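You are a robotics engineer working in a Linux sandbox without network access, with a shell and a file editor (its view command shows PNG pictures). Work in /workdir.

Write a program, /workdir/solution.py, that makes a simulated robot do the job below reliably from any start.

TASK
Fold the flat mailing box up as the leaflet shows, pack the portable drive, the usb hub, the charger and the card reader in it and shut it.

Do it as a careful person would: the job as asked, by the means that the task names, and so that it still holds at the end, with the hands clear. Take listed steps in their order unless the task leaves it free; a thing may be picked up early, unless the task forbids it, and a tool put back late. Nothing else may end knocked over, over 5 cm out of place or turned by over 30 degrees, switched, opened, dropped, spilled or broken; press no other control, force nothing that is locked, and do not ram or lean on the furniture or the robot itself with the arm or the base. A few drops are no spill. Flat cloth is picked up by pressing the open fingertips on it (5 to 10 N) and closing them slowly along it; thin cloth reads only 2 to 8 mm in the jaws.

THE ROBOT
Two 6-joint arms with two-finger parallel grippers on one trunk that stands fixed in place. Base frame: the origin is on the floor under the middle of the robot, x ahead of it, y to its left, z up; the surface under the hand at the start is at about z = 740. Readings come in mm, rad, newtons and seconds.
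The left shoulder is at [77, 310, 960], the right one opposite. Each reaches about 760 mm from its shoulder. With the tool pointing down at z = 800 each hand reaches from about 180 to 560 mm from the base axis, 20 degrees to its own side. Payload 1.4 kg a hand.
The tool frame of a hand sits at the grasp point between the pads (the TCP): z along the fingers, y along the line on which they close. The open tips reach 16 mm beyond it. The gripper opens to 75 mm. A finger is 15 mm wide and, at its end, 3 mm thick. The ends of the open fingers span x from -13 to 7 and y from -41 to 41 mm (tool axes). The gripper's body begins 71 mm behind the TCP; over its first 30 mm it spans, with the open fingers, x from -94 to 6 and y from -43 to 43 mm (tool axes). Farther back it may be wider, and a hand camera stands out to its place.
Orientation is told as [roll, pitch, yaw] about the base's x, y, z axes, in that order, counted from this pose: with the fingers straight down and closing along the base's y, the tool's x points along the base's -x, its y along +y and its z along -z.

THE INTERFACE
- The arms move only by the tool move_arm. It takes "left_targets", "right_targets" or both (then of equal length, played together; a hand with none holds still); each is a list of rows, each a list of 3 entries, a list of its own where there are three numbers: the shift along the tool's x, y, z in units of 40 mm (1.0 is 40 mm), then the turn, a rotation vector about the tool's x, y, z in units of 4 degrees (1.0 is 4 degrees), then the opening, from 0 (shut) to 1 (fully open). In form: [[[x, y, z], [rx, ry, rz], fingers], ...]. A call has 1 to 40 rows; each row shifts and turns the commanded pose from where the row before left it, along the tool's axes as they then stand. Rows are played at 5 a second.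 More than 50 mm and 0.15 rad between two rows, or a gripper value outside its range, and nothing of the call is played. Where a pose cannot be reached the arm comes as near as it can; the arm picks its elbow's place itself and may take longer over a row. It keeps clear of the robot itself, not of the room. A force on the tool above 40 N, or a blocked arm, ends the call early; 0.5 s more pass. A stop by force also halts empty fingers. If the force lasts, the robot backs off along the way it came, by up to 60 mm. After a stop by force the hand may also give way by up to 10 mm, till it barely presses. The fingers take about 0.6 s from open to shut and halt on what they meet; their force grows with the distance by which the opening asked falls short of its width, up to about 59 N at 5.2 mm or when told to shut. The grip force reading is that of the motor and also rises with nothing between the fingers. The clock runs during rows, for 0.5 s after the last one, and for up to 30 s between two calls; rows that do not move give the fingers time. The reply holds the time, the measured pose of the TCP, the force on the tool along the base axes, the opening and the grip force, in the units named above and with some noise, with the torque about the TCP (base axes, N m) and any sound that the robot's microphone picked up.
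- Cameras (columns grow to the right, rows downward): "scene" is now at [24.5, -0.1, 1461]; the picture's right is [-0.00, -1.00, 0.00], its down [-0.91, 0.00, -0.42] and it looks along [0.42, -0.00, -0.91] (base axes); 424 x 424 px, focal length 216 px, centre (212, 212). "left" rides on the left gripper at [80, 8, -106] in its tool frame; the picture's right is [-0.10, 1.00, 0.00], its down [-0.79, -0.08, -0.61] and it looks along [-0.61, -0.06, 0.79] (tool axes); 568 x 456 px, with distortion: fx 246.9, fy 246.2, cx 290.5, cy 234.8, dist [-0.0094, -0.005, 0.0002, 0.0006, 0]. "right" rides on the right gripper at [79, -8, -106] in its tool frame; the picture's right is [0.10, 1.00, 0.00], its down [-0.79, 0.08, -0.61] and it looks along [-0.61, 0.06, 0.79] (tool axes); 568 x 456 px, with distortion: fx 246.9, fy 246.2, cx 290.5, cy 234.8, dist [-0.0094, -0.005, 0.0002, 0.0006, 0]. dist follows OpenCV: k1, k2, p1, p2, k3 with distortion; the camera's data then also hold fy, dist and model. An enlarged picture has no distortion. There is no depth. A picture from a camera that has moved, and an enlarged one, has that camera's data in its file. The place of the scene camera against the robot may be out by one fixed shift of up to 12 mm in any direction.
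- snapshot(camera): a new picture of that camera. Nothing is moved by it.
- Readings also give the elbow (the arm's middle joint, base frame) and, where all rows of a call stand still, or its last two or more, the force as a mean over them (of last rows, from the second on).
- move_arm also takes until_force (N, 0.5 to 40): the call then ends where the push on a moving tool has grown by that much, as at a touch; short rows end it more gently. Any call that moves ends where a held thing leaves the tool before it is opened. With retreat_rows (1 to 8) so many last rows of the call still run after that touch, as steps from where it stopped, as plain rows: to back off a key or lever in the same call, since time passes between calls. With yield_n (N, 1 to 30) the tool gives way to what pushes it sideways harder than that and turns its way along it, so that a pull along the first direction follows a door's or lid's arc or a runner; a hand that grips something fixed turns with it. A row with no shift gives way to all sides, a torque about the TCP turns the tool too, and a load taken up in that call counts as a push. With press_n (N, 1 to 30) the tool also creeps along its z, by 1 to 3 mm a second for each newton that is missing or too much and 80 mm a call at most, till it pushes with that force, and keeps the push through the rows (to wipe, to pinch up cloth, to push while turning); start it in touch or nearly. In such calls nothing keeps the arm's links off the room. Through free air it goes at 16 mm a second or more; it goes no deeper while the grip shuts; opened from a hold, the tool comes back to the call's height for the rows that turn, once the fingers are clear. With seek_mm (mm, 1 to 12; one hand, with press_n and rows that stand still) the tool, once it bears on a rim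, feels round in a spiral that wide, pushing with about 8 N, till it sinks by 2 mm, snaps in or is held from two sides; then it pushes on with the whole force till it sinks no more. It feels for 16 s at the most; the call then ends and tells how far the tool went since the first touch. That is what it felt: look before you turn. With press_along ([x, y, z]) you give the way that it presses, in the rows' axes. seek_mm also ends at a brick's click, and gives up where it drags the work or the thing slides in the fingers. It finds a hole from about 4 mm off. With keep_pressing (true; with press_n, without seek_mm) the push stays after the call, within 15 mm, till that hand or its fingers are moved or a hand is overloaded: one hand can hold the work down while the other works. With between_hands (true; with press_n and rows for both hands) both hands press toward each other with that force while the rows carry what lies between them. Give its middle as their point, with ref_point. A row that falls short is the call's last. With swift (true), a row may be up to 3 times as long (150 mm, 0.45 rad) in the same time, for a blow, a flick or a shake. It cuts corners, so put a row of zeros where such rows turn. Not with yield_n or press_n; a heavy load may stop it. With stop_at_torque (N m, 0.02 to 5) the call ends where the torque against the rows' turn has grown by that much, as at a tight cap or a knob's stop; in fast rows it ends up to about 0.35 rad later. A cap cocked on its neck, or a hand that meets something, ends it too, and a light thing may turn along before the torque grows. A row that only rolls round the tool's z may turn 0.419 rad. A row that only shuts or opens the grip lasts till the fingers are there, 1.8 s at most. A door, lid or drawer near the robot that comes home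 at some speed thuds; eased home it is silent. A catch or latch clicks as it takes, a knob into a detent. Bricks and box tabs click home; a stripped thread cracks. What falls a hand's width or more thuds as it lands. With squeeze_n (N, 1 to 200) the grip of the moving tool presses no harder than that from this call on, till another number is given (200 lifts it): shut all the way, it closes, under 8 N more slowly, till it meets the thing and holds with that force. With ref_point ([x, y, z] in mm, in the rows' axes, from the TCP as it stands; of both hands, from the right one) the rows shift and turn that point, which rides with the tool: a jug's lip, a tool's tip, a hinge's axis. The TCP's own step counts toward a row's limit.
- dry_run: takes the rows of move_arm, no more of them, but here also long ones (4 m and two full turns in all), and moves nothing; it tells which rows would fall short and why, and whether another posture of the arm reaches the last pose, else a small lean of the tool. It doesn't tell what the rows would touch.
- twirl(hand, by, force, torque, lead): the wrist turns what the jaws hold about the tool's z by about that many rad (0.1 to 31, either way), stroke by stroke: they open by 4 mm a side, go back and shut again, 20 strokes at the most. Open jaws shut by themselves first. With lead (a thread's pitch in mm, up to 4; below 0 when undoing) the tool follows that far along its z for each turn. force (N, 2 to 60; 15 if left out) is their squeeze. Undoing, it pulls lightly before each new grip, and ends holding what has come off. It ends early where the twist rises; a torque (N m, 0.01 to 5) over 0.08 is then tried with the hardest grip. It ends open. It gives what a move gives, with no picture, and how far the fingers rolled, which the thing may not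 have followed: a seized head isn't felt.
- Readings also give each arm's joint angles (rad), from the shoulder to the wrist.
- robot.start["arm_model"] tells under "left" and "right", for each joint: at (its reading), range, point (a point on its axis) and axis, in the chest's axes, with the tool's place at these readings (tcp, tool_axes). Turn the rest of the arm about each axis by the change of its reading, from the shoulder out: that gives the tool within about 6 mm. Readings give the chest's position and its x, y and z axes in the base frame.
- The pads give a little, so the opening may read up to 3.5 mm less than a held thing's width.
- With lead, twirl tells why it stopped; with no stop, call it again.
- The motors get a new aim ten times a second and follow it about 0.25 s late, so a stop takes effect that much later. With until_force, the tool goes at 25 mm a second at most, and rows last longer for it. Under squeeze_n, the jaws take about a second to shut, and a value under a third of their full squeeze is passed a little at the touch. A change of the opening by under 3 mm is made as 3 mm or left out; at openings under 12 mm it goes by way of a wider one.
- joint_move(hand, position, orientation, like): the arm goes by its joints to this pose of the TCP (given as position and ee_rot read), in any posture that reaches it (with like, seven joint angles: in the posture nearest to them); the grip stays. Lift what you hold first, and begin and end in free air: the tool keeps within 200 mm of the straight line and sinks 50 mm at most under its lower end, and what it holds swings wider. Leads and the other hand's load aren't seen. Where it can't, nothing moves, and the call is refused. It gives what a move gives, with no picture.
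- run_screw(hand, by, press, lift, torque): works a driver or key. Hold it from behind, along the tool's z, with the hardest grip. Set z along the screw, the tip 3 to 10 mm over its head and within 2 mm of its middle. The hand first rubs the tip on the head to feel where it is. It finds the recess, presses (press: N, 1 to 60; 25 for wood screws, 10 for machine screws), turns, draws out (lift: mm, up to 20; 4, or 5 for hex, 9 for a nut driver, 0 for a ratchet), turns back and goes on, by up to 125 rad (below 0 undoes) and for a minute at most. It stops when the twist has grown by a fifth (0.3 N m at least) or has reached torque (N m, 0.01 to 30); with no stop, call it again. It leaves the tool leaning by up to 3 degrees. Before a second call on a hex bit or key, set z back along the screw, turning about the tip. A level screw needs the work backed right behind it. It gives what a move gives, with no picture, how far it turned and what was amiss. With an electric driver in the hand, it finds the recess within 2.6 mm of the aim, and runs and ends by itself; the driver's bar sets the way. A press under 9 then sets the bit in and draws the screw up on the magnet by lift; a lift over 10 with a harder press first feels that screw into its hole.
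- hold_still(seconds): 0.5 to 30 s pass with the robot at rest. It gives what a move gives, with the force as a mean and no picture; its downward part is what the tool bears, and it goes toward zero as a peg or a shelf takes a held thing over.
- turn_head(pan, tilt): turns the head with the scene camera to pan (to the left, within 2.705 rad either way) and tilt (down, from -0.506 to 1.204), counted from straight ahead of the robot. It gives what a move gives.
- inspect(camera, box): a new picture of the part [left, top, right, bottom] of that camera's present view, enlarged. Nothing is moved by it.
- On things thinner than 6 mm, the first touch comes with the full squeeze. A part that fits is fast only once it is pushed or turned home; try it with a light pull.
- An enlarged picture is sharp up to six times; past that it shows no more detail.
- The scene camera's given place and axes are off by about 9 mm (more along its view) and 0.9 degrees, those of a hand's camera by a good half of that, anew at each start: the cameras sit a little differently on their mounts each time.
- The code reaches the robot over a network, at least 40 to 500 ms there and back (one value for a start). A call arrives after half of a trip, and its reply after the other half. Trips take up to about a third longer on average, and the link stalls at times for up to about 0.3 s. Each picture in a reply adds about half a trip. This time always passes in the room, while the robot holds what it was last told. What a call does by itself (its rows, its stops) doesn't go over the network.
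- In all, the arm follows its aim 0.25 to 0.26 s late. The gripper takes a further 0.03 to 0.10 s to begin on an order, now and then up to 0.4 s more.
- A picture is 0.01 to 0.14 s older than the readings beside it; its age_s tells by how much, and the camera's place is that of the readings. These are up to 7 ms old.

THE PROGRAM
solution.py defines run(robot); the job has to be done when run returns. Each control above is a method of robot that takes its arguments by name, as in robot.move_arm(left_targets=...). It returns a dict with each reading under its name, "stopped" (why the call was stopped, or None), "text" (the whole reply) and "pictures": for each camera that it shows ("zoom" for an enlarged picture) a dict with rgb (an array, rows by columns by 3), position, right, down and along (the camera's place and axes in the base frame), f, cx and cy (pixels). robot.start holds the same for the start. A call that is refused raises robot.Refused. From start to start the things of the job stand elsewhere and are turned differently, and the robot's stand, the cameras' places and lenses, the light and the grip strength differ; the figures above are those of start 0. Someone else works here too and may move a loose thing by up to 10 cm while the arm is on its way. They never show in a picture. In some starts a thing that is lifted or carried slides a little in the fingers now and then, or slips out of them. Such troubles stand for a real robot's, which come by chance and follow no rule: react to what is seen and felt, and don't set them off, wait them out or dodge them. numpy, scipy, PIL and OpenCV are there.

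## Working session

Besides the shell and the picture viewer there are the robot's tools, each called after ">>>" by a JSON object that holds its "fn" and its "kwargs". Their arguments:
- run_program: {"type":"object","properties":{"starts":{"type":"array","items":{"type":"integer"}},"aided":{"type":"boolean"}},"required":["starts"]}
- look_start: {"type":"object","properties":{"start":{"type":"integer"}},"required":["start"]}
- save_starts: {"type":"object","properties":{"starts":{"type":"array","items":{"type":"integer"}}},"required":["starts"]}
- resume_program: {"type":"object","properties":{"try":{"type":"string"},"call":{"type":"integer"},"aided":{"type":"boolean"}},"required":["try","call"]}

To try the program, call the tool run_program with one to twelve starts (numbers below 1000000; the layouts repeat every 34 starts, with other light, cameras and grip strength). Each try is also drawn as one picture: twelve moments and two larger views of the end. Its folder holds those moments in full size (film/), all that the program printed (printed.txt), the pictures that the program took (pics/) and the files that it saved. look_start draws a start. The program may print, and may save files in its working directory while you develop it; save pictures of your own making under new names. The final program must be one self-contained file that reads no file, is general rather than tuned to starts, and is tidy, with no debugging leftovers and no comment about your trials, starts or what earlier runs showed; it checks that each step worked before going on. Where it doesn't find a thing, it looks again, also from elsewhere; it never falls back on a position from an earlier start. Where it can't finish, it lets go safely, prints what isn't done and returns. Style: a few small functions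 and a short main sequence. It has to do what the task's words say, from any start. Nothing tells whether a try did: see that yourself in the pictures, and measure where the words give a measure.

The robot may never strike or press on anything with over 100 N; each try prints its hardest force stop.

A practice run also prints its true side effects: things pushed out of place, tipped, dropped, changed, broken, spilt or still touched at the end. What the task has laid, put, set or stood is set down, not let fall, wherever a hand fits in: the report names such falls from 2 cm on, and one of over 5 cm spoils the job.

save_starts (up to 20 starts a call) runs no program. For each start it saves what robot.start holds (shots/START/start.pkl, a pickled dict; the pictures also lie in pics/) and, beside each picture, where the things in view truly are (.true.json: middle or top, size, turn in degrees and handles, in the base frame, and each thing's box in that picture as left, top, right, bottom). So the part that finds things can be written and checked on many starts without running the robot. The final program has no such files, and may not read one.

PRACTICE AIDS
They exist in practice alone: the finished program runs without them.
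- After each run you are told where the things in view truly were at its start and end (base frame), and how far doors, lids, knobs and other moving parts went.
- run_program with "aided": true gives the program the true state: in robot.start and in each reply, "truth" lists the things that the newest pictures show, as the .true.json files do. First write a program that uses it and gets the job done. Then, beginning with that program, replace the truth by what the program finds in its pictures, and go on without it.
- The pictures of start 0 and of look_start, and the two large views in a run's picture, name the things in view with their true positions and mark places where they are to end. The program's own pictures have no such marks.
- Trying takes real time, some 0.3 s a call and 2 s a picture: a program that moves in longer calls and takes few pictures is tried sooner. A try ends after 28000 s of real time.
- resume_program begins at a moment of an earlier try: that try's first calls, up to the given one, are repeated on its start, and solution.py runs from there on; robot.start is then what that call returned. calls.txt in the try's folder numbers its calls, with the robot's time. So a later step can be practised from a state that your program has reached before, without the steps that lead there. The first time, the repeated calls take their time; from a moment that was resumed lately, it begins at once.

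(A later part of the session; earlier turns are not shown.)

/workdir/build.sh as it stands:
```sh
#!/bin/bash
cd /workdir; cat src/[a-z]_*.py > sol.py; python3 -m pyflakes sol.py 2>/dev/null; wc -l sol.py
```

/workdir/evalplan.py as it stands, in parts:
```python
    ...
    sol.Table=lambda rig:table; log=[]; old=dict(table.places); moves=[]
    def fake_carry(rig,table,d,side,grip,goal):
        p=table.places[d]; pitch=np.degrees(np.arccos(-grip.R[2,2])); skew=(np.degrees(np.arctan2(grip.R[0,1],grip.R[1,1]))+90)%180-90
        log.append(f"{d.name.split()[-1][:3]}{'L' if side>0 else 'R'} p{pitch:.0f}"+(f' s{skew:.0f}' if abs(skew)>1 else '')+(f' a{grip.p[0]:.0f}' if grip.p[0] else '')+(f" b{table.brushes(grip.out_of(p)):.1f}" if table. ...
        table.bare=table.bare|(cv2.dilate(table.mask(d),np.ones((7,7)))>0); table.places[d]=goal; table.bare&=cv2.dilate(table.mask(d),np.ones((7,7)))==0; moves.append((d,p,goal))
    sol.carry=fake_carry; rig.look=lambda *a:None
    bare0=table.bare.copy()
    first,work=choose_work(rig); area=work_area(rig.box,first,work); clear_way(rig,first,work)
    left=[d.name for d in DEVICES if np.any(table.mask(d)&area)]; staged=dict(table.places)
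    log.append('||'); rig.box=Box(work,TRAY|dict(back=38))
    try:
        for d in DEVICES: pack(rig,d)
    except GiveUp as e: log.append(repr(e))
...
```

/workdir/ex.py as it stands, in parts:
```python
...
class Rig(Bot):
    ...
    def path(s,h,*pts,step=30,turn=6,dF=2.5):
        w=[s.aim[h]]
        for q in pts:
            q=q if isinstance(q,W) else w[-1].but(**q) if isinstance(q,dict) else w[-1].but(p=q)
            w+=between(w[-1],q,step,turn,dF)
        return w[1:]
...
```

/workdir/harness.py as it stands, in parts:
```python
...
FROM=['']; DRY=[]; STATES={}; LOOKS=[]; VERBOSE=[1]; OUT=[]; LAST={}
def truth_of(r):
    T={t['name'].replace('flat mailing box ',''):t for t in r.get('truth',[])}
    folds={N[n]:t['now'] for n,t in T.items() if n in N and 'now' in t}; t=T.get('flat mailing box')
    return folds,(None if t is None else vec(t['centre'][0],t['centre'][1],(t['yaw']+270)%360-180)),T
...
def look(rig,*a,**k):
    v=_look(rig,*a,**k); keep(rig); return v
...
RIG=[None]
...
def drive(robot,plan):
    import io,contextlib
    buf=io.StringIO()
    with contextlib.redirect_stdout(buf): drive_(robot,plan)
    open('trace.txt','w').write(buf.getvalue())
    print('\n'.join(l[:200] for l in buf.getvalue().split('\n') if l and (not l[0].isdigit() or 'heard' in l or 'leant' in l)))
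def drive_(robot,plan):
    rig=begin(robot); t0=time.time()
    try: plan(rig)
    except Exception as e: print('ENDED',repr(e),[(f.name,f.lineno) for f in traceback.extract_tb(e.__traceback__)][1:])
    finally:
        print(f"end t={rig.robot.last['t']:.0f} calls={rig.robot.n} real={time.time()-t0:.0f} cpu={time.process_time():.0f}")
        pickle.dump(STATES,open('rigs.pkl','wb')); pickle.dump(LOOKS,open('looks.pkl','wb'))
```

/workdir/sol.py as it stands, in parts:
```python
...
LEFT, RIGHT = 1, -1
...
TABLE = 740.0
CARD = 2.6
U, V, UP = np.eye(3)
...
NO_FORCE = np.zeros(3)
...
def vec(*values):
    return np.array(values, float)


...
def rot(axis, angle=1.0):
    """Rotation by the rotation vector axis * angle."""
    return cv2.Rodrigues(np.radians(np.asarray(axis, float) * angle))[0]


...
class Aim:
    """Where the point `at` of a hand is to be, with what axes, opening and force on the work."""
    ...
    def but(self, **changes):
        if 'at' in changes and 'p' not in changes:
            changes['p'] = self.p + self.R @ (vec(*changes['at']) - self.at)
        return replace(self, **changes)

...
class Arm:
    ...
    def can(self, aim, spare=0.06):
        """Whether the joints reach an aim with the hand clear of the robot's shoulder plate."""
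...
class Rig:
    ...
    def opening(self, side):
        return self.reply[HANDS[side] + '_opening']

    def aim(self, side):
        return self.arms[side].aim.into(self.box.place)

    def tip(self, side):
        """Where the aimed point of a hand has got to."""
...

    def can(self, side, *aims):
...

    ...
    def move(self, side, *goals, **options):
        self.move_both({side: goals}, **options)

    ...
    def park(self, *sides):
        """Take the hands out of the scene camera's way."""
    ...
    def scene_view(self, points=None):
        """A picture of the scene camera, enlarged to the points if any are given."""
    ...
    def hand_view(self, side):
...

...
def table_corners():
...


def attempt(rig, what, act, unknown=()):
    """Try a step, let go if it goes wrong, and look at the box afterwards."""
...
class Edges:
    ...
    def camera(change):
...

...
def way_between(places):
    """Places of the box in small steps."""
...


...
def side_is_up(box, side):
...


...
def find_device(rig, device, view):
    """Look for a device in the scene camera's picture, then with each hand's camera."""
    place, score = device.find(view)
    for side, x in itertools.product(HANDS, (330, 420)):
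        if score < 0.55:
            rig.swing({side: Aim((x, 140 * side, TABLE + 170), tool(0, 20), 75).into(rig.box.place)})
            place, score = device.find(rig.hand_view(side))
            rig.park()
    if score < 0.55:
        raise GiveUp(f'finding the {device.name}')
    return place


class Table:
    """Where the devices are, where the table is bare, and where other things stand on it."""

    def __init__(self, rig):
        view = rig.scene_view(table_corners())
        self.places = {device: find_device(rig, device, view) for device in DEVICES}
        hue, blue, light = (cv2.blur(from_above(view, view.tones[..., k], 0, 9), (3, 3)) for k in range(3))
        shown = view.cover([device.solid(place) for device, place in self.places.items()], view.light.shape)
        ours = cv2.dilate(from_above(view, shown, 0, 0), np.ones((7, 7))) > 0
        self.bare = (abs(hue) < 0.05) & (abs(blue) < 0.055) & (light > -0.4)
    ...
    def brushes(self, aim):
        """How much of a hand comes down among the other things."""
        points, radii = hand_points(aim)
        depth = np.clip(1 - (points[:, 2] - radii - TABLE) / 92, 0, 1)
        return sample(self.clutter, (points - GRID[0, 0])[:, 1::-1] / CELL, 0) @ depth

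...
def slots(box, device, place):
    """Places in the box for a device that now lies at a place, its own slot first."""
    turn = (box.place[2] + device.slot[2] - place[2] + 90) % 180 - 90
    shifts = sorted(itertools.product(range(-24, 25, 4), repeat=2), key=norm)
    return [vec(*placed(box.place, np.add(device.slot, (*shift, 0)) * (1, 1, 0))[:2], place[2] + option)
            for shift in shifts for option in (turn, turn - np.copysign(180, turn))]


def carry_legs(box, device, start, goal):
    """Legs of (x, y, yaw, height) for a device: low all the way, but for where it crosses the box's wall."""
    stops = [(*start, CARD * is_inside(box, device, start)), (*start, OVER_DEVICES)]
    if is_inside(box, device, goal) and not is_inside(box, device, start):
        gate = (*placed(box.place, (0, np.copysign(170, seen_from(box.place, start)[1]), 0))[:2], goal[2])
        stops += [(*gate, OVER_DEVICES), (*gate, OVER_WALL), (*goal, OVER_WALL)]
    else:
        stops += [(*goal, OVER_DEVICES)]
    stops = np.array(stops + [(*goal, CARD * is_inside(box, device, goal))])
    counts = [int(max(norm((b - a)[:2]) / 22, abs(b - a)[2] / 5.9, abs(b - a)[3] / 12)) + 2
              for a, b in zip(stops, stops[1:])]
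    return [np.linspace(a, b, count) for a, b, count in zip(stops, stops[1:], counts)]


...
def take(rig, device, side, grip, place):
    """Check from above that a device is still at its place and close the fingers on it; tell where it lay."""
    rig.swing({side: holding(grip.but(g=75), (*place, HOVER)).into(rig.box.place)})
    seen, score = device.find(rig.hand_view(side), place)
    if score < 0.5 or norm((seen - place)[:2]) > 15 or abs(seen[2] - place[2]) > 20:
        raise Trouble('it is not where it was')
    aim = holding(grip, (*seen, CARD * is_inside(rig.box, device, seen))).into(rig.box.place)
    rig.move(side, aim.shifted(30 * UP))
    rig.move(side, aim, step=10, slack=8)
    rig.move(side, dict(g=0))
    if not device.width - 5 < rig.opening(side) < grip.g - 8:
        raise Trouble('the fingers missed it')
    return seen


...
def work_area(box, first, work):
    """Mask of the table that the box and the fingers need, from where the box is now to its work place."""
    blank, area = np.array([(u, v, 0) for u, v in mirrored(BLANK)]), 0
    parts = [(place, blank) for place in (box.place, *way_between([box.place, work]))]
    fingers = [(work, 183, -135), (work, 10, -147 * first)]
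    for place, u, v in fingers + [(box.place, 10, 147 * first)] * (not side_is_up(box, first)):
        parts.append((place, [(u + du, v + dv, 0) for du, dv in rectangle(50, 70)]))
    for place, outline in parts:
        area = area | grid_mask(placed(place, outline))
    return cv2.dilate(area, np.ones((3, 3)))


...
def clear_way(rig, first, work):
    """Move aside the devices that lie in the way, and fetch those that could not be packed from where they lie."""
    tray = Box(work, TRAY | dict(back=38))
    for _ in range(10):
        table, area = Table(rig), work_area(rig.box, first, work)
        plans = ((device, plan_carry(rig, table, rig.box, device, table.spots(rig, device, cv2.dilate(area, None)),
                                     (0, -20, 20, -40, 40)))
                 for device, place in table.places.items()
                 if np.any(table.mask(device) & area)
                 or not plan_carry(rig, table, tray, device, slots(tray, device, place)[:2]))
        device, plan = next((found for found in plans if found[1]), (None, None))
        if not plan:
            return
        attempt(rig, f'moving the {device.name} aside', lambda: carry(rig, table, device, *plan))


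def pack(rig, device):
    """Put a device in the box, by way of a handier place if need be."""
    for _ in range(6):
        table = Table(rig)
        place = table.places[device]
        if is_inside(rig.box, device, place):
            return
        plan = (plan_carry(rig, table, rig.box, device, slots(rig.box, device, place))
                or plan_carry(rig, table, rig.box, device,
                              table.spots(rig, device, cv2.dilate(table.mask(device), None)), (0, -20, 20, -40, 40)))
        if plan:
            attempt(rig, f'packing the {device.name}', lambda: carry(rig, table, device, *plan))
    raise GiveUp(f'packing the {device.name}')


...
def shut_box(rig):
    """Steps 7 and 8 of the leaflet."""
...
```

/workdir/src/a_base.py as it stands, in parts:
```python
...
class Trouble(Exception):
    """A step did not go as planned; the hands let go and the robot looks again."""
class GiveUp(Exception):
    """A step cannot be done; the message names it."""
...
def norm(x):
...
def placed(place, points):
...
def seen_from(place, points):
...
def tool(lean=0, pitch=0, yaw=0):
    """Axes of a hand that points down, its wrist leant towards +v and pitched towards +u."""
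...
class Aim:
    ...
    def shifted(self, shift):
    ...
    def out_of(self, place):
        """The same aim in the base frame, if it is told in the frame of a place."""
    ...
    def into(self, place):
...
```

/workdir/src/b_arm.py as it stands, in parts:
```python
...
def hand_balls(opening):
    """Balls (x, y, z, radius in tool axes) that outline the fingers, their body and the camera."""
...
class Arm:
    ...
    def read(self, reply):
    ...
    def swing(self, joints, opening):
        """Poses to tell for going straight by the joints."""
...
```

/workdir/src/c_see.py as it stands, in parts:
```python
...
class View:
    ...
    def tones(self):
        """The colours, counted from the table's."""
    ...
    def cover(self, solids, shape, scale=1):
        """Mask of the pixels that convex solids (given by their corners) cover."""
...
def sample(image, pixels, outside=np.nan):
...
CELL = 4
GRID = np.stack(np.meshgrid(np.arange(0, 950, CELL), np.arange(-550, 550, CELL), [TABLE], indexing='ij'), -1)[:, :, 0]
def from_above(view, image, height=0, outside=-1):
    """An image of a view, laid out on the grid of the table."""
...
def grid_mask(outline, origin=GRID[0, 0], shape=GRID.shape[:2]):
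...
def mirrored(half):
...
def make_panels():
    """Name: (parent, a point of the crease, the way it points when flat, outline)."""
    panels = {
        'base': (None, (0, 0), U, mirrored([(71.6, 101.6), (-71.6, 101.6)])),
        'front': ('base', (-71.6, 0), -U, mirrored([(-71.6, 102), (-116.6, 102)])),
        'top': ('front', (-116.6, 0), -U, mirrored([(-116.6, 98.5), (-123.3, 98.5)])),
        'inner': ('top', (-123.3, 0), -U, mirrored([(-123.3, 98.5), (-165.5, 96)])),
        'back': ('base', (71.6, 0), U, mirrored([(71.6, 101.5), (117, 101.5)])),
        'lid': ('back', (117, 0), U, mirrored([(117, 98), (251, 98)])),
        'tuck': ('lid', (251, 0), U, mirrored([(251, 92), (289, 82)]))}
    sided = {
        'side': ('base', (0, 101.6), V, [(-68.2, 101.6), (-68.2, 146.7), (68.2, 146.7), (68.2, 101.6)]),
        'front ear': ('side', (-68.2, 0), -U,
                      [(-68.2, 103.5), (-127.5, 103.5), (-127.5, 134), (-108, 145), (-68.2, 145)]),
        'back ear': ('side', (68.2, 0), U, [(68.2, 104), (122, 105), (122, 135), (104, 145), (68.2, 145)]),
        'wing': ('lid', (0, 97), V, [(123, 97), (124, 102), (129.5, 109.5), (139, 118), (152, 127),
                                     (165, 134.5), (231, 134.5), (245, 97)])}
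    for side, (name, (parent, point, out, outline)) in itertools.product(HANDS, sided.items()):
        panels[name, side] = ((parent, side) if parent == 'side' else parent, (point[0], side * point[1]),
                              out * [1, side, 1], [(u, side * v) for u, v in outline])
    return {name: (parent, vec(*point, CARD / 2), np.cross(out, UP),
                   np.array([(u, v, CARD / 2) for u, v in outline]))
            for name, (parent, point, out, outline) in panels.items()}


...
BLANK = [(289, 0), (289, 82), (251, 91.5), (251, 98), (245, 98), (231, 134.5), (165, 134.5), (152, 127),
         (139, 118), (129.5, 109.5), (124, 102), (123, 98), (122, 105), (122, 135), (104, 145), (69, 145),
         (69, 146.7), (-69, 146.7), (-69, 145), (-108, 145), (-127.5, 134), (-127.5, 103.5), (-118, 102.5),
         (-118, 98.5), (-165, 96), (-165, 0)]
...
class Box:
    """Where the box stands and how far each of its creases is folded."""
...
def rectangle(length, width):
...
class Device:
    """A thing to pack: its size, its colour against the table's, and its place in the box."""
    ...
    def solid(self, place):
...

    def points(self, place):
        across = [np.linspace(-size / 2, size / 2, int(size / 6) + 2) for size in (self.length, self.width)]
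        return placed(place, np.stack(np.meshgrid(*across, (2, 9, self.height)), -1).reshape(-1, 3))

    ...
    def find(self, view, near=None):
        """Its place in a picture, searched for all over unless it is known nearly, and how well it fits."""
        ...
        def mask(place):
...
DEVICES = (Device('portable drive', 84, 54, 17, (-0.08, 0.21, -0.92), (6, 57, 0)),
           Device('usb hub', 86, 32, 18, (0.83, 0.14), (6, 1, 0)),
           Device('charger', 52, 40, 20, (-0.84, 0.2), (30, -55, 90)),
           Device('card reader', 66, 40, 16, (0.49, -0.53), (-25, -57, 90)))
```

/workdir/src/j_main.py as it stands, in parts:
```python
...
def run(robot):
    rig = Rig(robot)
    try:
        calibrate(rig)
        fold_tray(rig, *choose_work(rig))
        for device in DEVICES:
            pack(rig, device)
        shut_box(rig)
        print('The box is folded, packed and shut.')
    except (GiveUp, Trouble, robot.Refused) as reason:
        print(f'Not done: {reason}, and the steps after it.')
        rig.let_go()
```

```bash
cd /workdir; cat > src/h_items.py <<'E'
# ------------------------------------------------------------------------------------ packing

HOVER, OVER_DEVICES, OVER_WALL = 90, 27, 53
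TRAY = dict.fromkeys(['front', 'top', 'inner', *itertools.product(('side', 'front ear', 'back ear'), HANDS)], 90)


def find_device(rig, device, view):
    """Look for a device in the scene camera's picture, then with each hand's camera."""
    place, score = device.find(view)
    for side, x in itertools.product(HANDS, (330, 420)):
        if score < 0.55:
            rig.swing({side: Aim((x, 140 * side, TABLE + 170), tool(0, 20), 75).into(rig.box.place)})
            place, score = device.find(rig.hand_view(side))
            rig.park()
    if score < 0.55:
        raise GiveUp(f'finding the {device.name}')
    return place


def widened(mask, margin):
    return cv2.dilate(np.uint8(mask), np.ones((2 * margin // CELL + 1,) * 2, np.uint8)) > 0


def hand_points(aim):
    balls = hand_balls(aim.g)
    return aim.p + (balls[:, :3] - aim.at) @ aim.R.T, balls[:, 3]


class Table:
    """Where the devices are, where the table is bare, and where other things stand on it."""

    def __init__(self, rig):
        view = rig.scene_view(table_corners())
        self.places = {device: find_device(rig, device, view) for device in DEVICES}
        shown = {device: from_above(view, view.cover([device.solid(place)], view.light.shape), 0, 0)
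                 for device, place in self.places.items()}
        self.hidden = {device: widened(mask, 8) for device, mask in shown.items()}
        hue, blue, light = (cv2.blur(from_above(view, view.tones[..., k], 0, 9), (3, 3)) for k in range(3))
        self.bare = (abs(hue) < 0.05) & (abs(blue) < 0.055) & (light > -0.4)
        strange = ((blue > 0.13) | (blue < -0.45) | (hue > 0.4)) & (light < 2)
        self.clutter = np.float32(strange & ~widened(sum(shown.values()), 12))

    def lies_in(self, device, area):
        return np.any(area & device.mask(self.places[device]))

    def brushes(self, aim):
        """How much of a hand comes down among the other things."""
        points, radii = hand_points(aim)
        depth = np.clip(1 - (points[:, 2] - radii - TABLE) / 92, 0, 1)
        return sample(self.clutter, (points - GRID[0, 0])[:, 1::-1] / CELL, 0) @ depth

    def spots(self, rig, device, area):
        """Handy bare places outside an area where a device has room however it is turned, the nearest first."""
        free = np.uint8((self.bare | self.hidden[device]) & ~widened(area, 4))
        room = CELL * cv2.distanceTransform(free, cv2.DIST_L2, 5) - np.hypot(device.length, device.width) / 2
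        front = min(rig.box.place[0] - 100, *(place[0] for place in self.places.values()))
        handy = np.min([np.linalg.norm((GRID - arm.base)[..., :2], axis=-1) for arm in rig.arms.values()], 0) < 470
        points, place = GRID[::3, ::3][((room > 4) & handy & (GRID[..., 0] > front))[::3, ::3]], self.places[device]
        points = sorted(points, key=lambda point: norm((point - place)[:2]))
        return [vec(x, y, place[2] + turn) for x, y, _ in points[:150:3] for turn in (0, -40, 40, -80, 80)]


def is_inside(box, device, place):
    return np.all(abs(seen_from(box.place, device.solid(place))[:, :2]) < (72, 105))


def slots(box, device, place):
    """Places in the box for a device that now lies at a place, its own slot first."""
    turn = (box.place[2] + device.slot[2] - place[2] + 90) % 180 - 90
    shifts = sorted(itertools.product(range(-24, 25, 4), repeat=2), key=norm)
    return [vec(*placed(box.place, (*np.add(device.slot[:2], shift), 0))[:2], place[2] + option)
            for shift in shifts for option in (turn, turn - np.copysign(180, turn))]


def carry_legs(box, device, start, goal):
    """Legs of (x, y, yaw, height) for a device: low all the way, but for where it crosses the box's wall."""
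    stops = [(*start, 0), (*start, OVER_DEVICES), (*goal, OVER_DEVICES), (*goal, 0)]
    if is_inside(box, device, goal):
        gate = (*placed(box.place, np.copysign(170, seen_from(box.place, start)[1]) * V)[:2], goal[2])
        stops[2:] = (*gate, OVER_DEVICES), (*gate, OVER_WALL), (*goal, OVER_WALL), (*goal, CARD)
    stops = np.array(stops)
    counts = [int(max(norm((b - a)[:2]) / 22, abs(b - a)[2] / 5.9, abs(b - a)[3] / 12)) + 2
              for a, b in zip(stops, stops[1:])]
    return [np.linspace(a, b, count) for a, b, count in zip(stops, stops[1:], counts)]


def holding(grip, place, height=0):
    return grip.shifted(height * UP).out_of(place)


class Move:
    """Plans and makes one move of a device, with the hand and the device clear of the box and the others."""

    def __init__(self, rig, table, device, box=None):
        self.rig, self.table, self.device, self.box = rig, table, device, box or rig.box
        self.start, walls = table.places[device], self.box.points()
        others = [other.points(place) for other, place in table.places.items() if other != device]
        self.obstacles = cKDTree(np.concatenate([walls[walls[:, 2] > TABLE + 6], *others]))

    def hand_fits(self, side, aim):
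        points, radii = hand_points(aim)
        return (self.rig.arms[side].can(aim, 0.08) and min(points[:, 2] - radii) > TABLE
                and min(self.obstacles.query(points)[0] - radii) > 1)

    def can_come_down(self, side, grip, place):
        return all(self.hand_fits(side, holding(grip, place, height)) for height in (0, 30, 60, HOVER))

    def device_fits(self, stop):
        return self.obstacles.query(self.device.points(stop) + stop[3] * UP)[0].min() > 4.5

    def grips(self):
        """Hands and aims in the device's frame for taking it, the most upright and the least hemmed in first."""
        def cost(side, grip):
            return (np.arccos(-grip.R[2, 2]) * 6 + abs(grip.p[0]) / 6 + self.table.brushes(grip.out_of(self.start))
                    + norm((self.start - self.rig.arms[side].base)[:2]) / 50)

        options = [(side, Aim((along, 0, 4 + abs(pitch) / 8), tool(0, pitch, turn), min(self.device.width + 22, 75),
                              at=(-3, 0, 16)))
                   for side in HANDS for turn in (0, 180) for pitch in range(-30, 31, 10) for along in (0, -12, 12)]
        return sorted((option for option in options if self.can_come_down(*option, self.start)),
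                      key=lambda option: cost(*option))[:14]

    def plan(self, goals):
        """A hand, a grip and the first of the goals that the device can be carried to, or None."""
        grips = self.grips()
        for goal in goals if grips else ():
            stops = np.concatenate(carry_legs(self.box, self.device, self.start, goal)[1:])[::-1]
            for side, grip in grips if all(map(self.device_fits, stops[:-2])) else ():
                held = grip.but(g=self.device.width + 8)
                if (self.table.brushes(holding(held, goal)) < 1 and self.hand_fits(side, holding(held, goal, HOVER))
                        and all(self.hand_fits(side, holding(held, stop, stop[3])) for stop in stops)):
                    return side, grip, goal
        return None

    def hover(self, side, grip):
        """Check with the hand's camera that the device is still at its place, and tell that place more exactly."""
        self.rig.swing({side: holding(grip.but(g=75), self.start, HOVER).into(self.box.place)})
        seen, score = self.device.find(self.rig.hand_view(side), self.start)
        if score < 0.5 or norm((seen - self.start)[:2]) > 15 or abs(seen[2] - self.start[2]) > 20:
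            raise Trouble('it is not where it was')
        return seen

    def carry(self, side, grip, goal):
        """Take the device to a goal and set it down; if something is in the way, it goes back to where it lay."""
        def aims(stops, opening=0):
            return [holding(grip.but(g=opening), stop, stop[3]).into(self.box.place) for stop in stops]

        rig, start, way_back = self.rig, self.hover(side, grip), []
        rig.move(side, *aims([(*start, 30)], grip.g))
        rig.move(side, *aims([(*start, 0)], grip.g), step=10, slack=8)
        rig.move(side, dict(g=0))
        if abs(rig.opening(side) - self.device.width) > 6:
            raise Trouble('the fingers missed it')
        for leg in carry_legs(self.box, self.device, start, goal):
            rig.move(side, *aims(leg[1:]), slack=99)
            way_back = [*leg[::-1], *way_back]
            if norm(rig.aim(side).p - rig.tip(side)) > 9:
                rig.move(side, *aims(way_back))
                break
        rig.move(side, dict(F=-2 * UP))
        rig.move(side, *[dict(g=rig.opening(side) + 8)] * 3, dict(F=NO_FORCE))
        rig.move(side, rig.aim(side).p + HOVER * UP, step=18)

    def draw(self):
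        """Press on the device and slide it over bare table to where it is easier to take."""
        rig, device, start = self.rig, self.device, self.start
        side = LEFT if start[1] > self.box.place[1] else RIGHT
        free, handy = self.table.bare | self.table.hidden[device], vec(380, 240 * side, start[2])
        shifts = [rot(UP, angle) @ U * length for angle in range(0, 360, 15) for length in (30, 60, 90, 120)]
        shifts = [shift for shift in shifts if np.sum(device.mask(start, start + shift) & ~free) < 8]
        goal = min((start + shift for shift in shifts), key=lambda place: norm(place - handy), default=start)
        away = np.degrees(np.arctan2(*(start - rig.arms[side].base)[1::-1])) - start[2]
        for pitch, turn in itertools.product((0, -15, 15, -30, 30, -40, -46), (0, 45, -45)):
            press = Aim((0, 0, device.height), tool(0, pitch, away + turn), at=(np.clip(-pitch, -7, 7), 0, 16))
            if self.can_come_down(side, press, start) and self.can_come_down(side, press, goal):
                seen = self.hover(side, press)
                first, last = (holding(press, place).into(self.box.place) for place in (seen, goal))
                pull = 3 * (last.p - first.p) / max(norm(last.p - first.p), 1)
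                rig.move(side, *[first.shifted(height * UP) for height in (60, 40, 20, 10)])
                rig.move(side, first, dict(F=-5 * UP), step=5)
                rig.move(side, dict(F=pull - 5 * UP), last.p, step=10, slack=50)
                rig.move(side, dict(F=-3 * UP), dict(F=NO_FORCE), last.p + HOVER * UP)
                return
        raise Trouble('no hand reaches it')

    def make(self, goals):
        plan = self.plan(goals)
        attempt(self.rig, f'moving the {self.device.name}', (lambda: self.carry(*plan)) if plan else self.draw)


def work_area(box, first, work):
    """Mask of the table that the box and the fingers need, from where the box is now to its work place."""
    parts = [(place, mirrored(BLANK)) for place in (box.place, *way_between([box.place, work]))]
    parts += [(work, rectangle(50, 70) + middle) for middle in ((183, -135), (10, -147 * first))]
    if not side_is_up(box, first):
        parts += [(box.place, rectangle(50, 70) + (10, 147 * first))]
    return widened(sum(grid_mask(placed(place, [(u, v, 0) for u, v in outline])) for place, outline in parts), 4)


def choose_work(rig):
    """The side wall to begin with, and a work place in good reach that has few devices in its way."""
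    table, (x, y, _) = Table(rig), rig.box.place
    first = min(HANDS, key=lambda side: norm(placed(rig.box.place, 147 * side * V) - rig.arms[side].base))

    def cost(work):
        area = work_area(rig.box, first, work)
        blocked = sum(table.lies_in(device, area) for device in DEVICES)
        return blocked + abs(work[1] - y) / 200 + np.sum(table.clutter * area * (GRID[..., 0] > 230)) / 50

    return first, min((vec(np.clip(x, 351, 372), across, 0) for across in (-50, -25, 0, 25)), key=cost)


def clear_way(rig, first, work):
    """Move aside the devices that lie in the way, and fetch those that could not be packed from where they lie."""
    tray, tries = Box(work, TRAY | dict(back=38)), dict.fromkeys(DEVICES, 4)

    def is_amiss(device):
        goals = slots(tray, device, table.places[device])[:2]
        return table.lies_in(device, area) or not Move(rig, table, device, tray).plan(goals)

    while True:
        table, area = Table(rig), work_area(rig.box, first, work)
        device = max(DEVICES, key=lambda device: tries[device] * is_amiss(device))
        if not (tries[device] and is_amiss(device)):
            return
        Move(rig, table, device).make(table.spots(rig, device, area))
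        tries[device] -= 1


def pack(rig):
    """Put the devices in the box, till a picture shows them all inside."""
    for _ in range(4 * len(DEVICES)):
        table = Table(rig)
        left = [device for device in DEVICES if not is_inside(rig.box, device, table.places[device])]
        if not left:
            return
        Move(rig, table, left[0]).make(slots(rig.box, left[0], table.places[left[0]]))
    raise GiveUp('packing the ' + ' and the '.join(device.name for device in left))


E
python3 - <<'E'
s=open('/workdir/src/c_see.py').read()
s=s.replace('''    def points(self, place):
        across''','''    def mask(self, *places):
        """The cells of the table's grid that it covers at a place, or on the straight way between two."""
        corners = np.concatenate([self.solid(place)[:4, :2] for place in places])
        return grid_mask(cv2.convexHull(np.float32(corners))[:, 0]) > 0

    def points(self, place):
        across''')
open('/workdir/src/c_see.py','w').write(s)
s=open('/workdir/src/j_main.py').read()
s=s.replace('''        for device in DEVICES:
            pack(rig, device)
''','''        pack(rig)
''')
open('/workdir/src/j_main.py','w').write(s)
s=open('/workdir/evalplan.py').read()
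s=s.replace("def fake_carry(rig,table,d,side,grip,goal):\n        p=","def fake_carry(self,side,grip,goal):\n        d=self.device; p=")
s=s.replace("table.mask(d)&area","table.lies_in(d,area)").replace("table.mask(d)","np.uint8(d.mask(table.places[d]))")
s=s.replace("moves.append((d,p,goal))","table.hidden[d]=widened(d.mask(goal),12)")
s=s.replace("sol.carry=fake_carry;","""Move.carry=fake_carry; table.hidden={d:np.roll(m,k,(0,1)) for d,m in table.hidden.items()}
    def hover(self,side,grip): self.side,self.grip=side,grip; return self.start
    def draw(self):
        got=[]; rig.move=lambda side,*g,**k: got.append(g); _draw(self); goal=vec(*placed(rig.box.place,got[2][1])[:2],self.start[2]); log.append('DRAW'); fake_carry(self,self.side,self.grip,goal)
    Move.hover=hover; Move.draw=draw; rig.let_go=lambda:None;""")
s=s.replace("ims=[]\nfor","ims=[]; _draw=Move.draw\nfor",1).replace("        for d in DEVICES: pack(rig,d)","        pack(rig)")
open('/workdir/evalplan.py','w').write(s)
E
./build.sh; python3 evalplan.py
```

```text
1711 sol.py
1 left [372.  25.] ||; driL p0 off0 t-81; hubL p0 off0 t81; chaR p0 off0 t98; reaR p10 off0 t-36   3s
2 right [372. -50.] DRAW; hubL p30 s-74 ->512,173 t0; chaR p20 ->528,-334 t0; ||; driL p0 off0 t48; hubL p10 b0.3 off0 t-87; chaR p0 off0 t-21; reaR p0 off0 t16   5s
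3 left [351.   0.] ||; driL p0 off0 t86; hubL p20 b0.1 off0 t33; chaR p0 off0 t45; reaR p20 off0 t87   3s
4 right [372. -50.] hubL p30 ->372,242 t0; ||; driL p0 off0 t44; hubL p0 b0.3 off0 t-48; chaR p0 off0 t69; reaR p0 off0 t146   4s
7 right [372. -50.] driL p0 ->348,206 t0; DRAW; hubL p40 s85 ->521,136 t0; ||; driL p0 off0 t54; hubL p10 b1.2 off0 t-66; chaR p0 off0 t6; reaR p0 off0 t123   6s
9 right [372.   0.] ||; driL p0 b0.7 off0 t8; hubL p20 off0 t-15; chaR p0 off0 t21; reaR p0 off0 t18   4s
10 right [351. -50.] driL p0 ->264,158 t0; DRAW; hubL p0 s-79 ->214,91 t0; hubL p30 b0.6 ->240,266 t0; ||; driL p0 off0 t68; hubL p0 b0.6 off0 t-87; chaR p20 off0 t-60; reaR p0 off0 t29   5s
12 left [356. -25.] hubL p10 ->408,206 t0; DRAW; reaR p30 s85 ->493,-211 t0; reaR p0 ->468,-226 t0; ||; driL p0 b0.4 off0 t-74; hubL p0 off0 t-10; chaR p20 off0 t-68; reaR p0 off0 t-4   4s
14 right [372. -50.] DRAW; hubL p46 s-65 ->571,170 t0; DRAW; reaR p46 s23 ->605,-273 t0; reaR p20 ->528,-286 t0; ||; driL p0 off0 t36; hubL p20 b0.3 off0 t82; chaR p0 off0 t-4; reaR p0 off0 t62   6s
15 right [351.   0.] ||; driL p0 off0 t14; hubL p0 off0 t-11; chaR p0 off0 t126; reaR p0 off0 t-4   3s
17 left [372.  25.] chaR p0 ->384,-214 t0; ||; driL p0 off0 t-3; hubL p30 off0 t-8; chaR p0 off0 t0; reaR p10 off0 t111   4s
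18 left [372.  25.] reaR p0 ->516,-202 t0; ||; driL p0 off0 t-15; hubL p10 off0 t-22; chaR p0 off0 t-29; reaR p0 off0 t16   4s
```

```bash
cd /workdir; cat >> harness.py <<'E'
_find=Device.find; FINDS=[]
def find(d,view,near=None):
    p,q=_find(d,view,near); rig=RIG[0]; folds,place,T=truth_of(rig.robot.last); e=''
    if place is not None: LAST['off']=place-rig.box.place
    if d.name in T and 'off' in LAST:
        t=T[d.name]; e=p+LAST['off']-vec(*t['centre'][:2],t['yaw']+90); e[2]=(e[2]+90)%180-90; e=np.round(e).astype(int)
    if near is not None: FINDS.append((d.name,view.picture,view.camera,near,p,q))
    if near is not None or q<0.62: print(f"{rig.robot.n} {'HOVER' if near is not None else 'WEAK'} {d.name} q{q:.2f} {p} d{'' if near is None else p-near} err{e}")
    return p,q
Device.find=find
E
sed -i "s/pickle.dump(LOOKS,open('looks.pkl','wb'))/pickle.dump(LOOKS,open('looks.pkl','wb')); pickle.dump(FINDS,open('finds.pkl','wb'))/" harness.py
sed -n '340,346p' runs/071_start0/calls.txt | cut -c1-150
cat > solution.py <<'E'
import sys; sys.path.insert(0,'/workdir')
from harness import *
FROM[0]='071'
def plan(rig):
    rig.box.folds|=TRAY
    rig.look('back','lid')
    table=Table(rig)
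    attempt(rig,'draw',Move(rig,table,DEVICES[1]).draw)
    pack(rig)
    shut_box(rig)
def run(robot): drive(robot,plan)
E
```

```text
340 629.1 s move_arm
341 632.6 s move_arm
342 635.5 s move_arm
343 639.2 s move_arm
344 639.4 s inspect
345 644.0 s move_arm
346 645.1 s move_arm
```

>>> {"fn": "resume_program", "kwargs": {"try": "071_start0", "call": 344, "aided": true}}

```text
start 0: the program ran to its end; ended at 979 s after 185 calls; force stops 0; side effects: none; picture: runs/076_start0/film.png
truly, at the start (base frame, mm): flat mailing box middle [350.0, -32.0, 741.0], turned -90.0 degrees; portable drive middle [295.0, 263.0, 748.0], turned -107.0 degrees; flat mailing box inside top [352.0, -32.0, 743.0], turned -90.0 degrees; usb hub middle [529.0, 177.0, 749.0], turned -27.0 degrees; charger middle [278.0, -281.0, 750.0], turned 28.0 degrees; card reader middle [498.0, -258.0, 748.0], turned -143.0 degrees; key brush middle [245.0, 445.0, 781.0], turned -90.0 degrees; lens pen middle [245.0, 505.0, 773.0], turned -90.0 degrees; flat mailing box right side middle [350.0, -156.0, 741.0], turned to 0.0 degrees (shut 90.0, open 0.0); flat mailing box right front ear middle [253.0, -156.0, 741.0], turned to -0.0 degrees (shut 90.0, open 0.0); air bulb middle [245.0, 385.0, 784.0], turned -90.0 degrees; flat mailing box front wall middle [256.0, -32.0, 741.0], turned to -0.0 degrees (shut 90.0, open 0.0); flat mailing box wall top middle [230.0, -32.0, 741.0], turned to -0.0 degrees (shut 90.0, open 0.0); flat mailing box inner wall middle [205.0, -32.0, 741.0], turned to 0.0 degrees (shut 90.0, open 0.0); flat mailing box right back ear middle [444.0, -156.0, 741.0], turned to 0.0 degrees (shut 90.0, open 0.0); flat mailing box back wall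 middle [445.0, -32.0, 741.0], turned to -0.0 degrees (shut 90.0, open 0.0)
truly, at the end (base frame, mm): flat mailing box middle [378.0, 65.0, 741.0], turned -180.0 degrees; flat mailing box inside top [378.0, 64.0, 743.0], turned -180.0 degrees; usb hub middle [380.0, 63.0, 752.0], turned -180.0 degrees; key brush middle [245.0, 445.0, 781.0], turned -90.0 degrees; air bulb middle [245.0, 385.0, 784.0], turned -90.0 degrees; lens pen middle [245.0, 505.0, 773.0], turned -90.0 degrees; purple cloth middle [446.0, 296.0, 760.0], its own corners [[392.0, 221.0, 741.0], [460.0, 269.0, 741.0], [571.0, 291.0, 741.0], [341.0, 377.0, 741.0]], 31% lying open; kit tray middle [426.0, 540.0, 753.0], turned -90.0 degrees; flat mailing box wall top middle [377.0, 134.0, 787.0], turned to 89.3 degrees (shut 90.0, open 0.0); flat mailing box front wall middle [377.0, 137.0, 764.0], turned to 89.4 degrees (shut 90.0, open 0.0); flat mailing box inner wall middle [377.0, 130.0, 765.0], turned to 89.8 degrees (shut 90.0, open 0.0); flat mailing box lid flap middle [377.0, 126.0, 765.0], turned to 85.5 degrees (shut 90.0, open 0.0); flat mailing box right side middle [276.0, 65.0, 764.0], turned to 89.7 degrees (shut 90.0, open 0.0); flat mailing box right lid wing middle [282.0, 60.0, 768.0], turned to 93.9 degrees (shut 90.0, open 0.0); flat mailing box lid middle [378.0, 58.0, 785.0], turned to 94.1 degrees (shut 90.0, open 0.0); supply tester middle [170.0, -760.0, 751.0], turned -176.0 degrees
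truly, parts that move: flat mailing box right side turns from 90 (shut) to 0 (open) degrees: 0 at the start, 0 to 90.5 on the way, 89.7 at the end; flat mailing box right front ear turns from 90 (shut) to 0 (open) degrees: -0 at the start, -0 to 131.7 on the way, 89.6 at the end; flat mailing box front wall turns from 90 (shut) to 0 (open) degrees: -0 at the start, -0 to 99 on the way, 89.4 at the end; flat mailing box wall top turns from 90 (shut) to 0 (open) degrees: -0 at the start, -0 to 98.6 on the way, 89.3 at the end; flat mailing box inner wall turns from 90 (shut) to 0 (open) degrees: 0 at the start, 0 to 112.7 on the way, 89.8 at the end; flat mailing box right back ear turns from 90 (shut) to 0 (open) degrees: 0 at the start, 0 to 91.5 on the way, 89.6 at the end; flat mailing box back wall turns from 90 (shut) to 0 (open) degrees: -0 at the start, -0.8 to 90.6 on the way, 87.3 at the end; flat mailing box left back ear turns from 90 (shut) to 0 (open) degrees: 93.5 at the start, 86.2 to 93.5 on the way, 89.5 at the end
state from /workdir/runs/071_start0/rigs.pkl 639.2
end t=979 calls=185 real=544 cpu=19
```

```bash
cd /workdir; sed -n '1,75p' runs/076_start0/trace.txt | cut -c1-170; grep -c . runs/076_start0/trace.txt; grep -n "LOOK\|WEAK" runs/076_start0/trace.txt | tail -8; ls runs/076_start0/film
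```

```text
state from /workdir/runs/071_start0/rigs.pkl 639.2
1 t639 LOOK q0.85 [346.2 -30.8   1.9] true-[-3.2 -8.2  0.1] BW=32(nan) L=-0(nan) 0.7s
3 hover:1399 LBE=89 LS=92 BW=34 LFE=90 RBE=91 @343,-39,2 dri:295,263,8,y-107 hub:529,177,9,y-27 cha:278,-281,10,y28 rea:498,-258,8,y-143 
5 HOVER usb hub q0.59 [536.  184.5  63.8] d[ 4.  -0.5  3.8] err[ 4 -1  1]
6 draw:1441 l[192 213 23] lag[5 -4 5] F[-3 1 2] IW=87 
7 draw:1442 l[193 211 18] lag[3 -2 0] F[-1 1 7]  
8 draw:1443 l[101 211 18] lag[2 1 0] F[3 0 7] WT=92 hub:443,172,9,y-27 
9 draw:1444 l[105 211 108] lag[-2 1 0] F[0 0 0]  
10 park:688 RS=90 RFE=90 
11 t658 LOOK q0.85 [346.2 -30.8   1.9] true-[-3.2 -8.2  0.1]  0.2s
15 HOVER portable drive q0.75 [297.  271.  163.5] d[1.5 0.  1.5] err[-1  0  1]
16 carry:1411 l[-40 303 32] lag[1 0 2] F[0 -1 0] o74.7  
17 carry:1412 l[-40 303 3] lag[1 0 1] F[0 0 0] o74.7 FW=89 
18 carry:1413 l[-41 303 2] lag[2 0 2] F[0 0 2] o53.4  
19 carry:1417 l[-37 302 30] lag[-2 1 1] F[-1 1 -1] o53.4 dri:299,262,36,y-107,t1 
20 carry:1417 l[2 169 28] lag[-2 1 3] F[-2 1 -1] o53.4 dri:341,131,34,y-89 
21 carry:1417 l[1 169 54] lag[-1 1 3] F[0 0 -3] o53.4 dri:341,131,60,y-89 
22 carry:1417 l[6 57 53] lag[0 0 4] F[-2 2 0] o53.4 dri:348,20,60,y-88 
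23 carry:1417 l[6 57 4] lag[0 0 2] F[0 -1 3] o53.4 dri:347,19,12,y-88 
24 carry:1422 l[6 57 4] lag[0 0 2] F[-1 1 3] o53.4  
25 carry:1423 l[6 56 2] lag[0 1 5] F[1 0 1] o61.5 @343,-35,2 dri:347,22,11,y-88 
26 carry:1424 l[7 55 97] lag[-1 2 0] F[-2 1 0] o61.5  
28 t685 LOOK q0.86 [346.5 -27.2   2.3] true-[-3.5 -7.8 -0.3]  0.3s
32 HOVER usb hub q0.84 [448.  181.5  63.8] d[ 0.  -2.5  2.2] err[2 2 0]
33 carry:1411 l[110 204 33] lag[-1 1 1] F[2 -1 1] o54.0  
34 carry:1412 l[110 204 2] lag[0 1 2] F[-2 1 0] o54.0  
35 carry:1413 l[110 203 2] lag[0 1 2] F[1 0 2] o30.9  
36 carry:1417 l[111 203 29] lag[-1 2 2] F[0 0 -1] o30.9 hub:445,172,35,y-27 
37 carry:1417 l[0 170 30] lag[0 0 1] F[2 0 -1] o30.9 hub:337,135,36,y-88 
38 carry:1417 l[0 169 57] lag[0 1 0] F[0 0 -1] o30.9 hub:338,134,62,y-89 
39 carry:1417 l[8 -1 59] lag[-2 2 -2] F[-1 3 0] o30.9 hub:353,-38,70,y-88,t1 
40 carry:1417 l[5 0 6] lag[1 1 1] F[0 2 0] o30.9 hub:346,-33,13,y-88 
41 carry:1422 l[5 0 4] lag[1 1 2] F[-1 0 4] o30.9  
42 carry:1423 l[5 1 2] lag[1 0 4] F[1 -2 0] o39.0  
43 carry:1424 l[7 1 94] lag[-1 0 3] F[0 -1 -1] o39.0  
45 t715 LOOK q0.86 [346.5 -27.2   2.3] true-[-3.5 -7.8 -0.3]  0.2s
49 HOVER charger q0.65 [ 283.  -269.5  117.8] d[-1.   5.5 -4.5] err[ 2  4 -1]
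50 carry:1411 r[-76 -240 33] lag[3 1 1] F[0 -1 1] o61.8  
51 carry:1412 r[-77 -239 4] lag[4 0 0] F[-1 -1 1] o61.8  
52 carry:1413 r[-77 -239 4] lag[4 0 0] F[0 0 4] o39.3 cha:275,-283,10,y28 
53 carry:1417 r[-73 -238 34] lag[0 -1 -3] F[1 0 -2] o39.3 cha:279,-281,40,y28 
54 carry:1417 r[-3 -167 31] lag[3 -3 0] F[-1 -1 0] o39.3 cha:346,-209,38,y3 
55 carry:1417 r[-3 -166 58] lag[3 -4 -1] F[1 0 -2] o39.3 cha:346,-208,64,y2 
56 carry:1417 r[27 -53 56] lag[3 -2 1] F[-1 -1 0] o39.3 cha:372,-94,63,y2 
57 carry:1417 r[26 -54 6] lag[4 -1 1] F[1 0 0] o39.3 cha:371,-95,13,y2 
58 carry:1422 r[25 -54 6] lag[5 -1 1] F[-1 0 2] o39.3  
59 carry:1423 r[24 -55 5] lag[6 0 2] F[-1 -1 0] o47.4  
60 carry:1424 r[28 -55 99] lag[2 0 -2] F[0 0 0] o47.4  
62 t744 LOOK q0.85 [346.5 -27.2   2.3] true-[-3.5 -7.8 -0.3]  0.2s
66 HOVER card reader q0.83 [ 503.5 -248.   128.2] d[-0.5  2.  -6.8] err[2 2 1]
67 carry:1411 r[144 -229 35] lag[4 2 -1] F[-2 1 0] o62.1  
68 carry:1412 r[144 -228 5] lag[4 1 -1] F[0 -1 1] o62.1  
69 carry:1413 r[144 -228 5] lag[4 1 -1] F[-1 0 2] o39.0 rea:495,-260,8,y-142 
70 carry:1417 r[146 -228 31] lag[2 1 0] F[0 0 0] o39.0 rea:497,-260,34,y-142 
71 carry:1417 r[-2 -168 32] lag[2 -2 -1] F[2 0 -1] o39.0 rea:346,-205,35,y3,t1 
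72 carry:1417 r[-2 -168 58] lag[2 -2 -1] F[-1 0 0] o39.0 rea:347,-204,62,y3,t1 
73 carry:1417 r[-27 -55 59] lag[2 -2 -2] F[0 -1 0] o39.0 rea:318,-92,64,y3,t1 
74 carry:1417 r[-29 -56 8] lag[4 -1 -1] F[-1 0 0] o39.0 rea:316,-93,13,y3,t1 
75 carry:1422 r[-30 -57 7] lag[5 0 0] F[0 0 3] o39.0  
76 carry:1423 r[-30 -58 6] lag[5 1 0] F[-1 0 0] o46.8 @341,-35,1 rea:313,-94,11,y2 
77 carry:1424 r[-27 -57 100] lag[2 0 -3] F[0 0 -1] o46.8  
79 t776 LOOK q0.85 [344.2 -27.5   1.9] true-[-3.2 -7.5 -0.9]  0.4s
82 come_down:965 r[-69 -15 30] lag[1 0 -2] F[0 0 1] o33.9  
83 grip_wall:990 r[-69 -14 30] lag[1 -1 -2] F[0 -1 3] o8.7 cha:368,-95,13,y2 
84 grip_wall:993 r[-69 -14 30] lag[1 -1 -2] F[0 -1 2] o8.7  
85 slide_box:1014 r[-66 6 30] lag[-1 -1 -2] F[-1 -1 0] o8.7 @343,-18,-1 dri:350,39,11,y-90 hub:346,-16,12,y-91 cha:368,-78,13,y0 rea:312,-75,11,y0 
86 release_wall:997 r[-65 -12 88] lag[-3 -3 -5] F[0 0 -1] o29.7  
88 t792 LOOK q0.85 [346.5  -9.8  -0.2] true-[-3.5 -8.2 -0.8]  0.4s
90 hold_down:955 l[-69 63 56] lag[1 -3 0] F[-1 1 0]  
91 hold_down:956 l[-66 63 46] lag[-2 -3 1] F[-1 2 10]  
93 lay_lid_back:1517 r[179 -73 7] lag[7 3 4] F[0 -1 2] BW=1 
94 lay_lid_back:1519 r[156 -69 76] lag[3 -1 1] F[2 1 -1] BW=9 
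95 lift_off:960 l[-65 59 83] lag[-3 1 -3] F[0 0 -1]  
97 t812 LOOK q0.85 [346.2  -9.8  -0.2] true-[-3.2 -8.2 -0.8] BW=8(nan) L=0(nan) 0.6s
100 come_down:965 l[190 149 19] lag[0 -3 1] F[-1 0 1]  
149
62:79 t776 LOOK q0.85 [344.2 -27.5   1.9] true-[-3.2 -7.5 -0.9]  0.4s
68:88 t792 LOOK q0.85 [346.5  -9.8  -0.2] true-[-3.5 -8.2 -0.8]  0.4s
74:97 t812 LOOK q0.85 [346.2  -9.8  -0.2] true-[-3.2 -8.2 -0.8] BW=8(nan) L=0(nan) 0.6s
91:117 t847 LOOK q0.83 [346.8 -11.2  -1.1] true-[-3.8 -7.8 -0.9] LLW=99(nan) BW=4(nan) 0.3s
108:137 t880 LOOK q0.84 [348.8 -10.    0.9] true-[-3.8 -8.  -0.9] RLW=94(nan) BW=4(nan) 0.6s
114:145 t900 LOOK q0.87 [382.2  62.2 -88.8] true-[-3.2 -9.2 -0.2]  0.3s
124:158 t927 LOOK q0.88 [382.   63.5 -88.9] true-[-3.  -9.5 -0.1] LF=48(45) BW=4(nan) 0.2s
148:185 t979 LOOK q0.88 [380.8  75.  -89.2] true-[ -2.8 -10.   -0.8] BW=86(nan) L=92(nan) 0.7s
00_511s.png
01_538s.png
02_568s.png
03_633s.png
04_667s.png
05_703s.png
06_741s.png
07_782s.png
08_823s.png
09_913s.png
10_962s.png
11_979s.png
```

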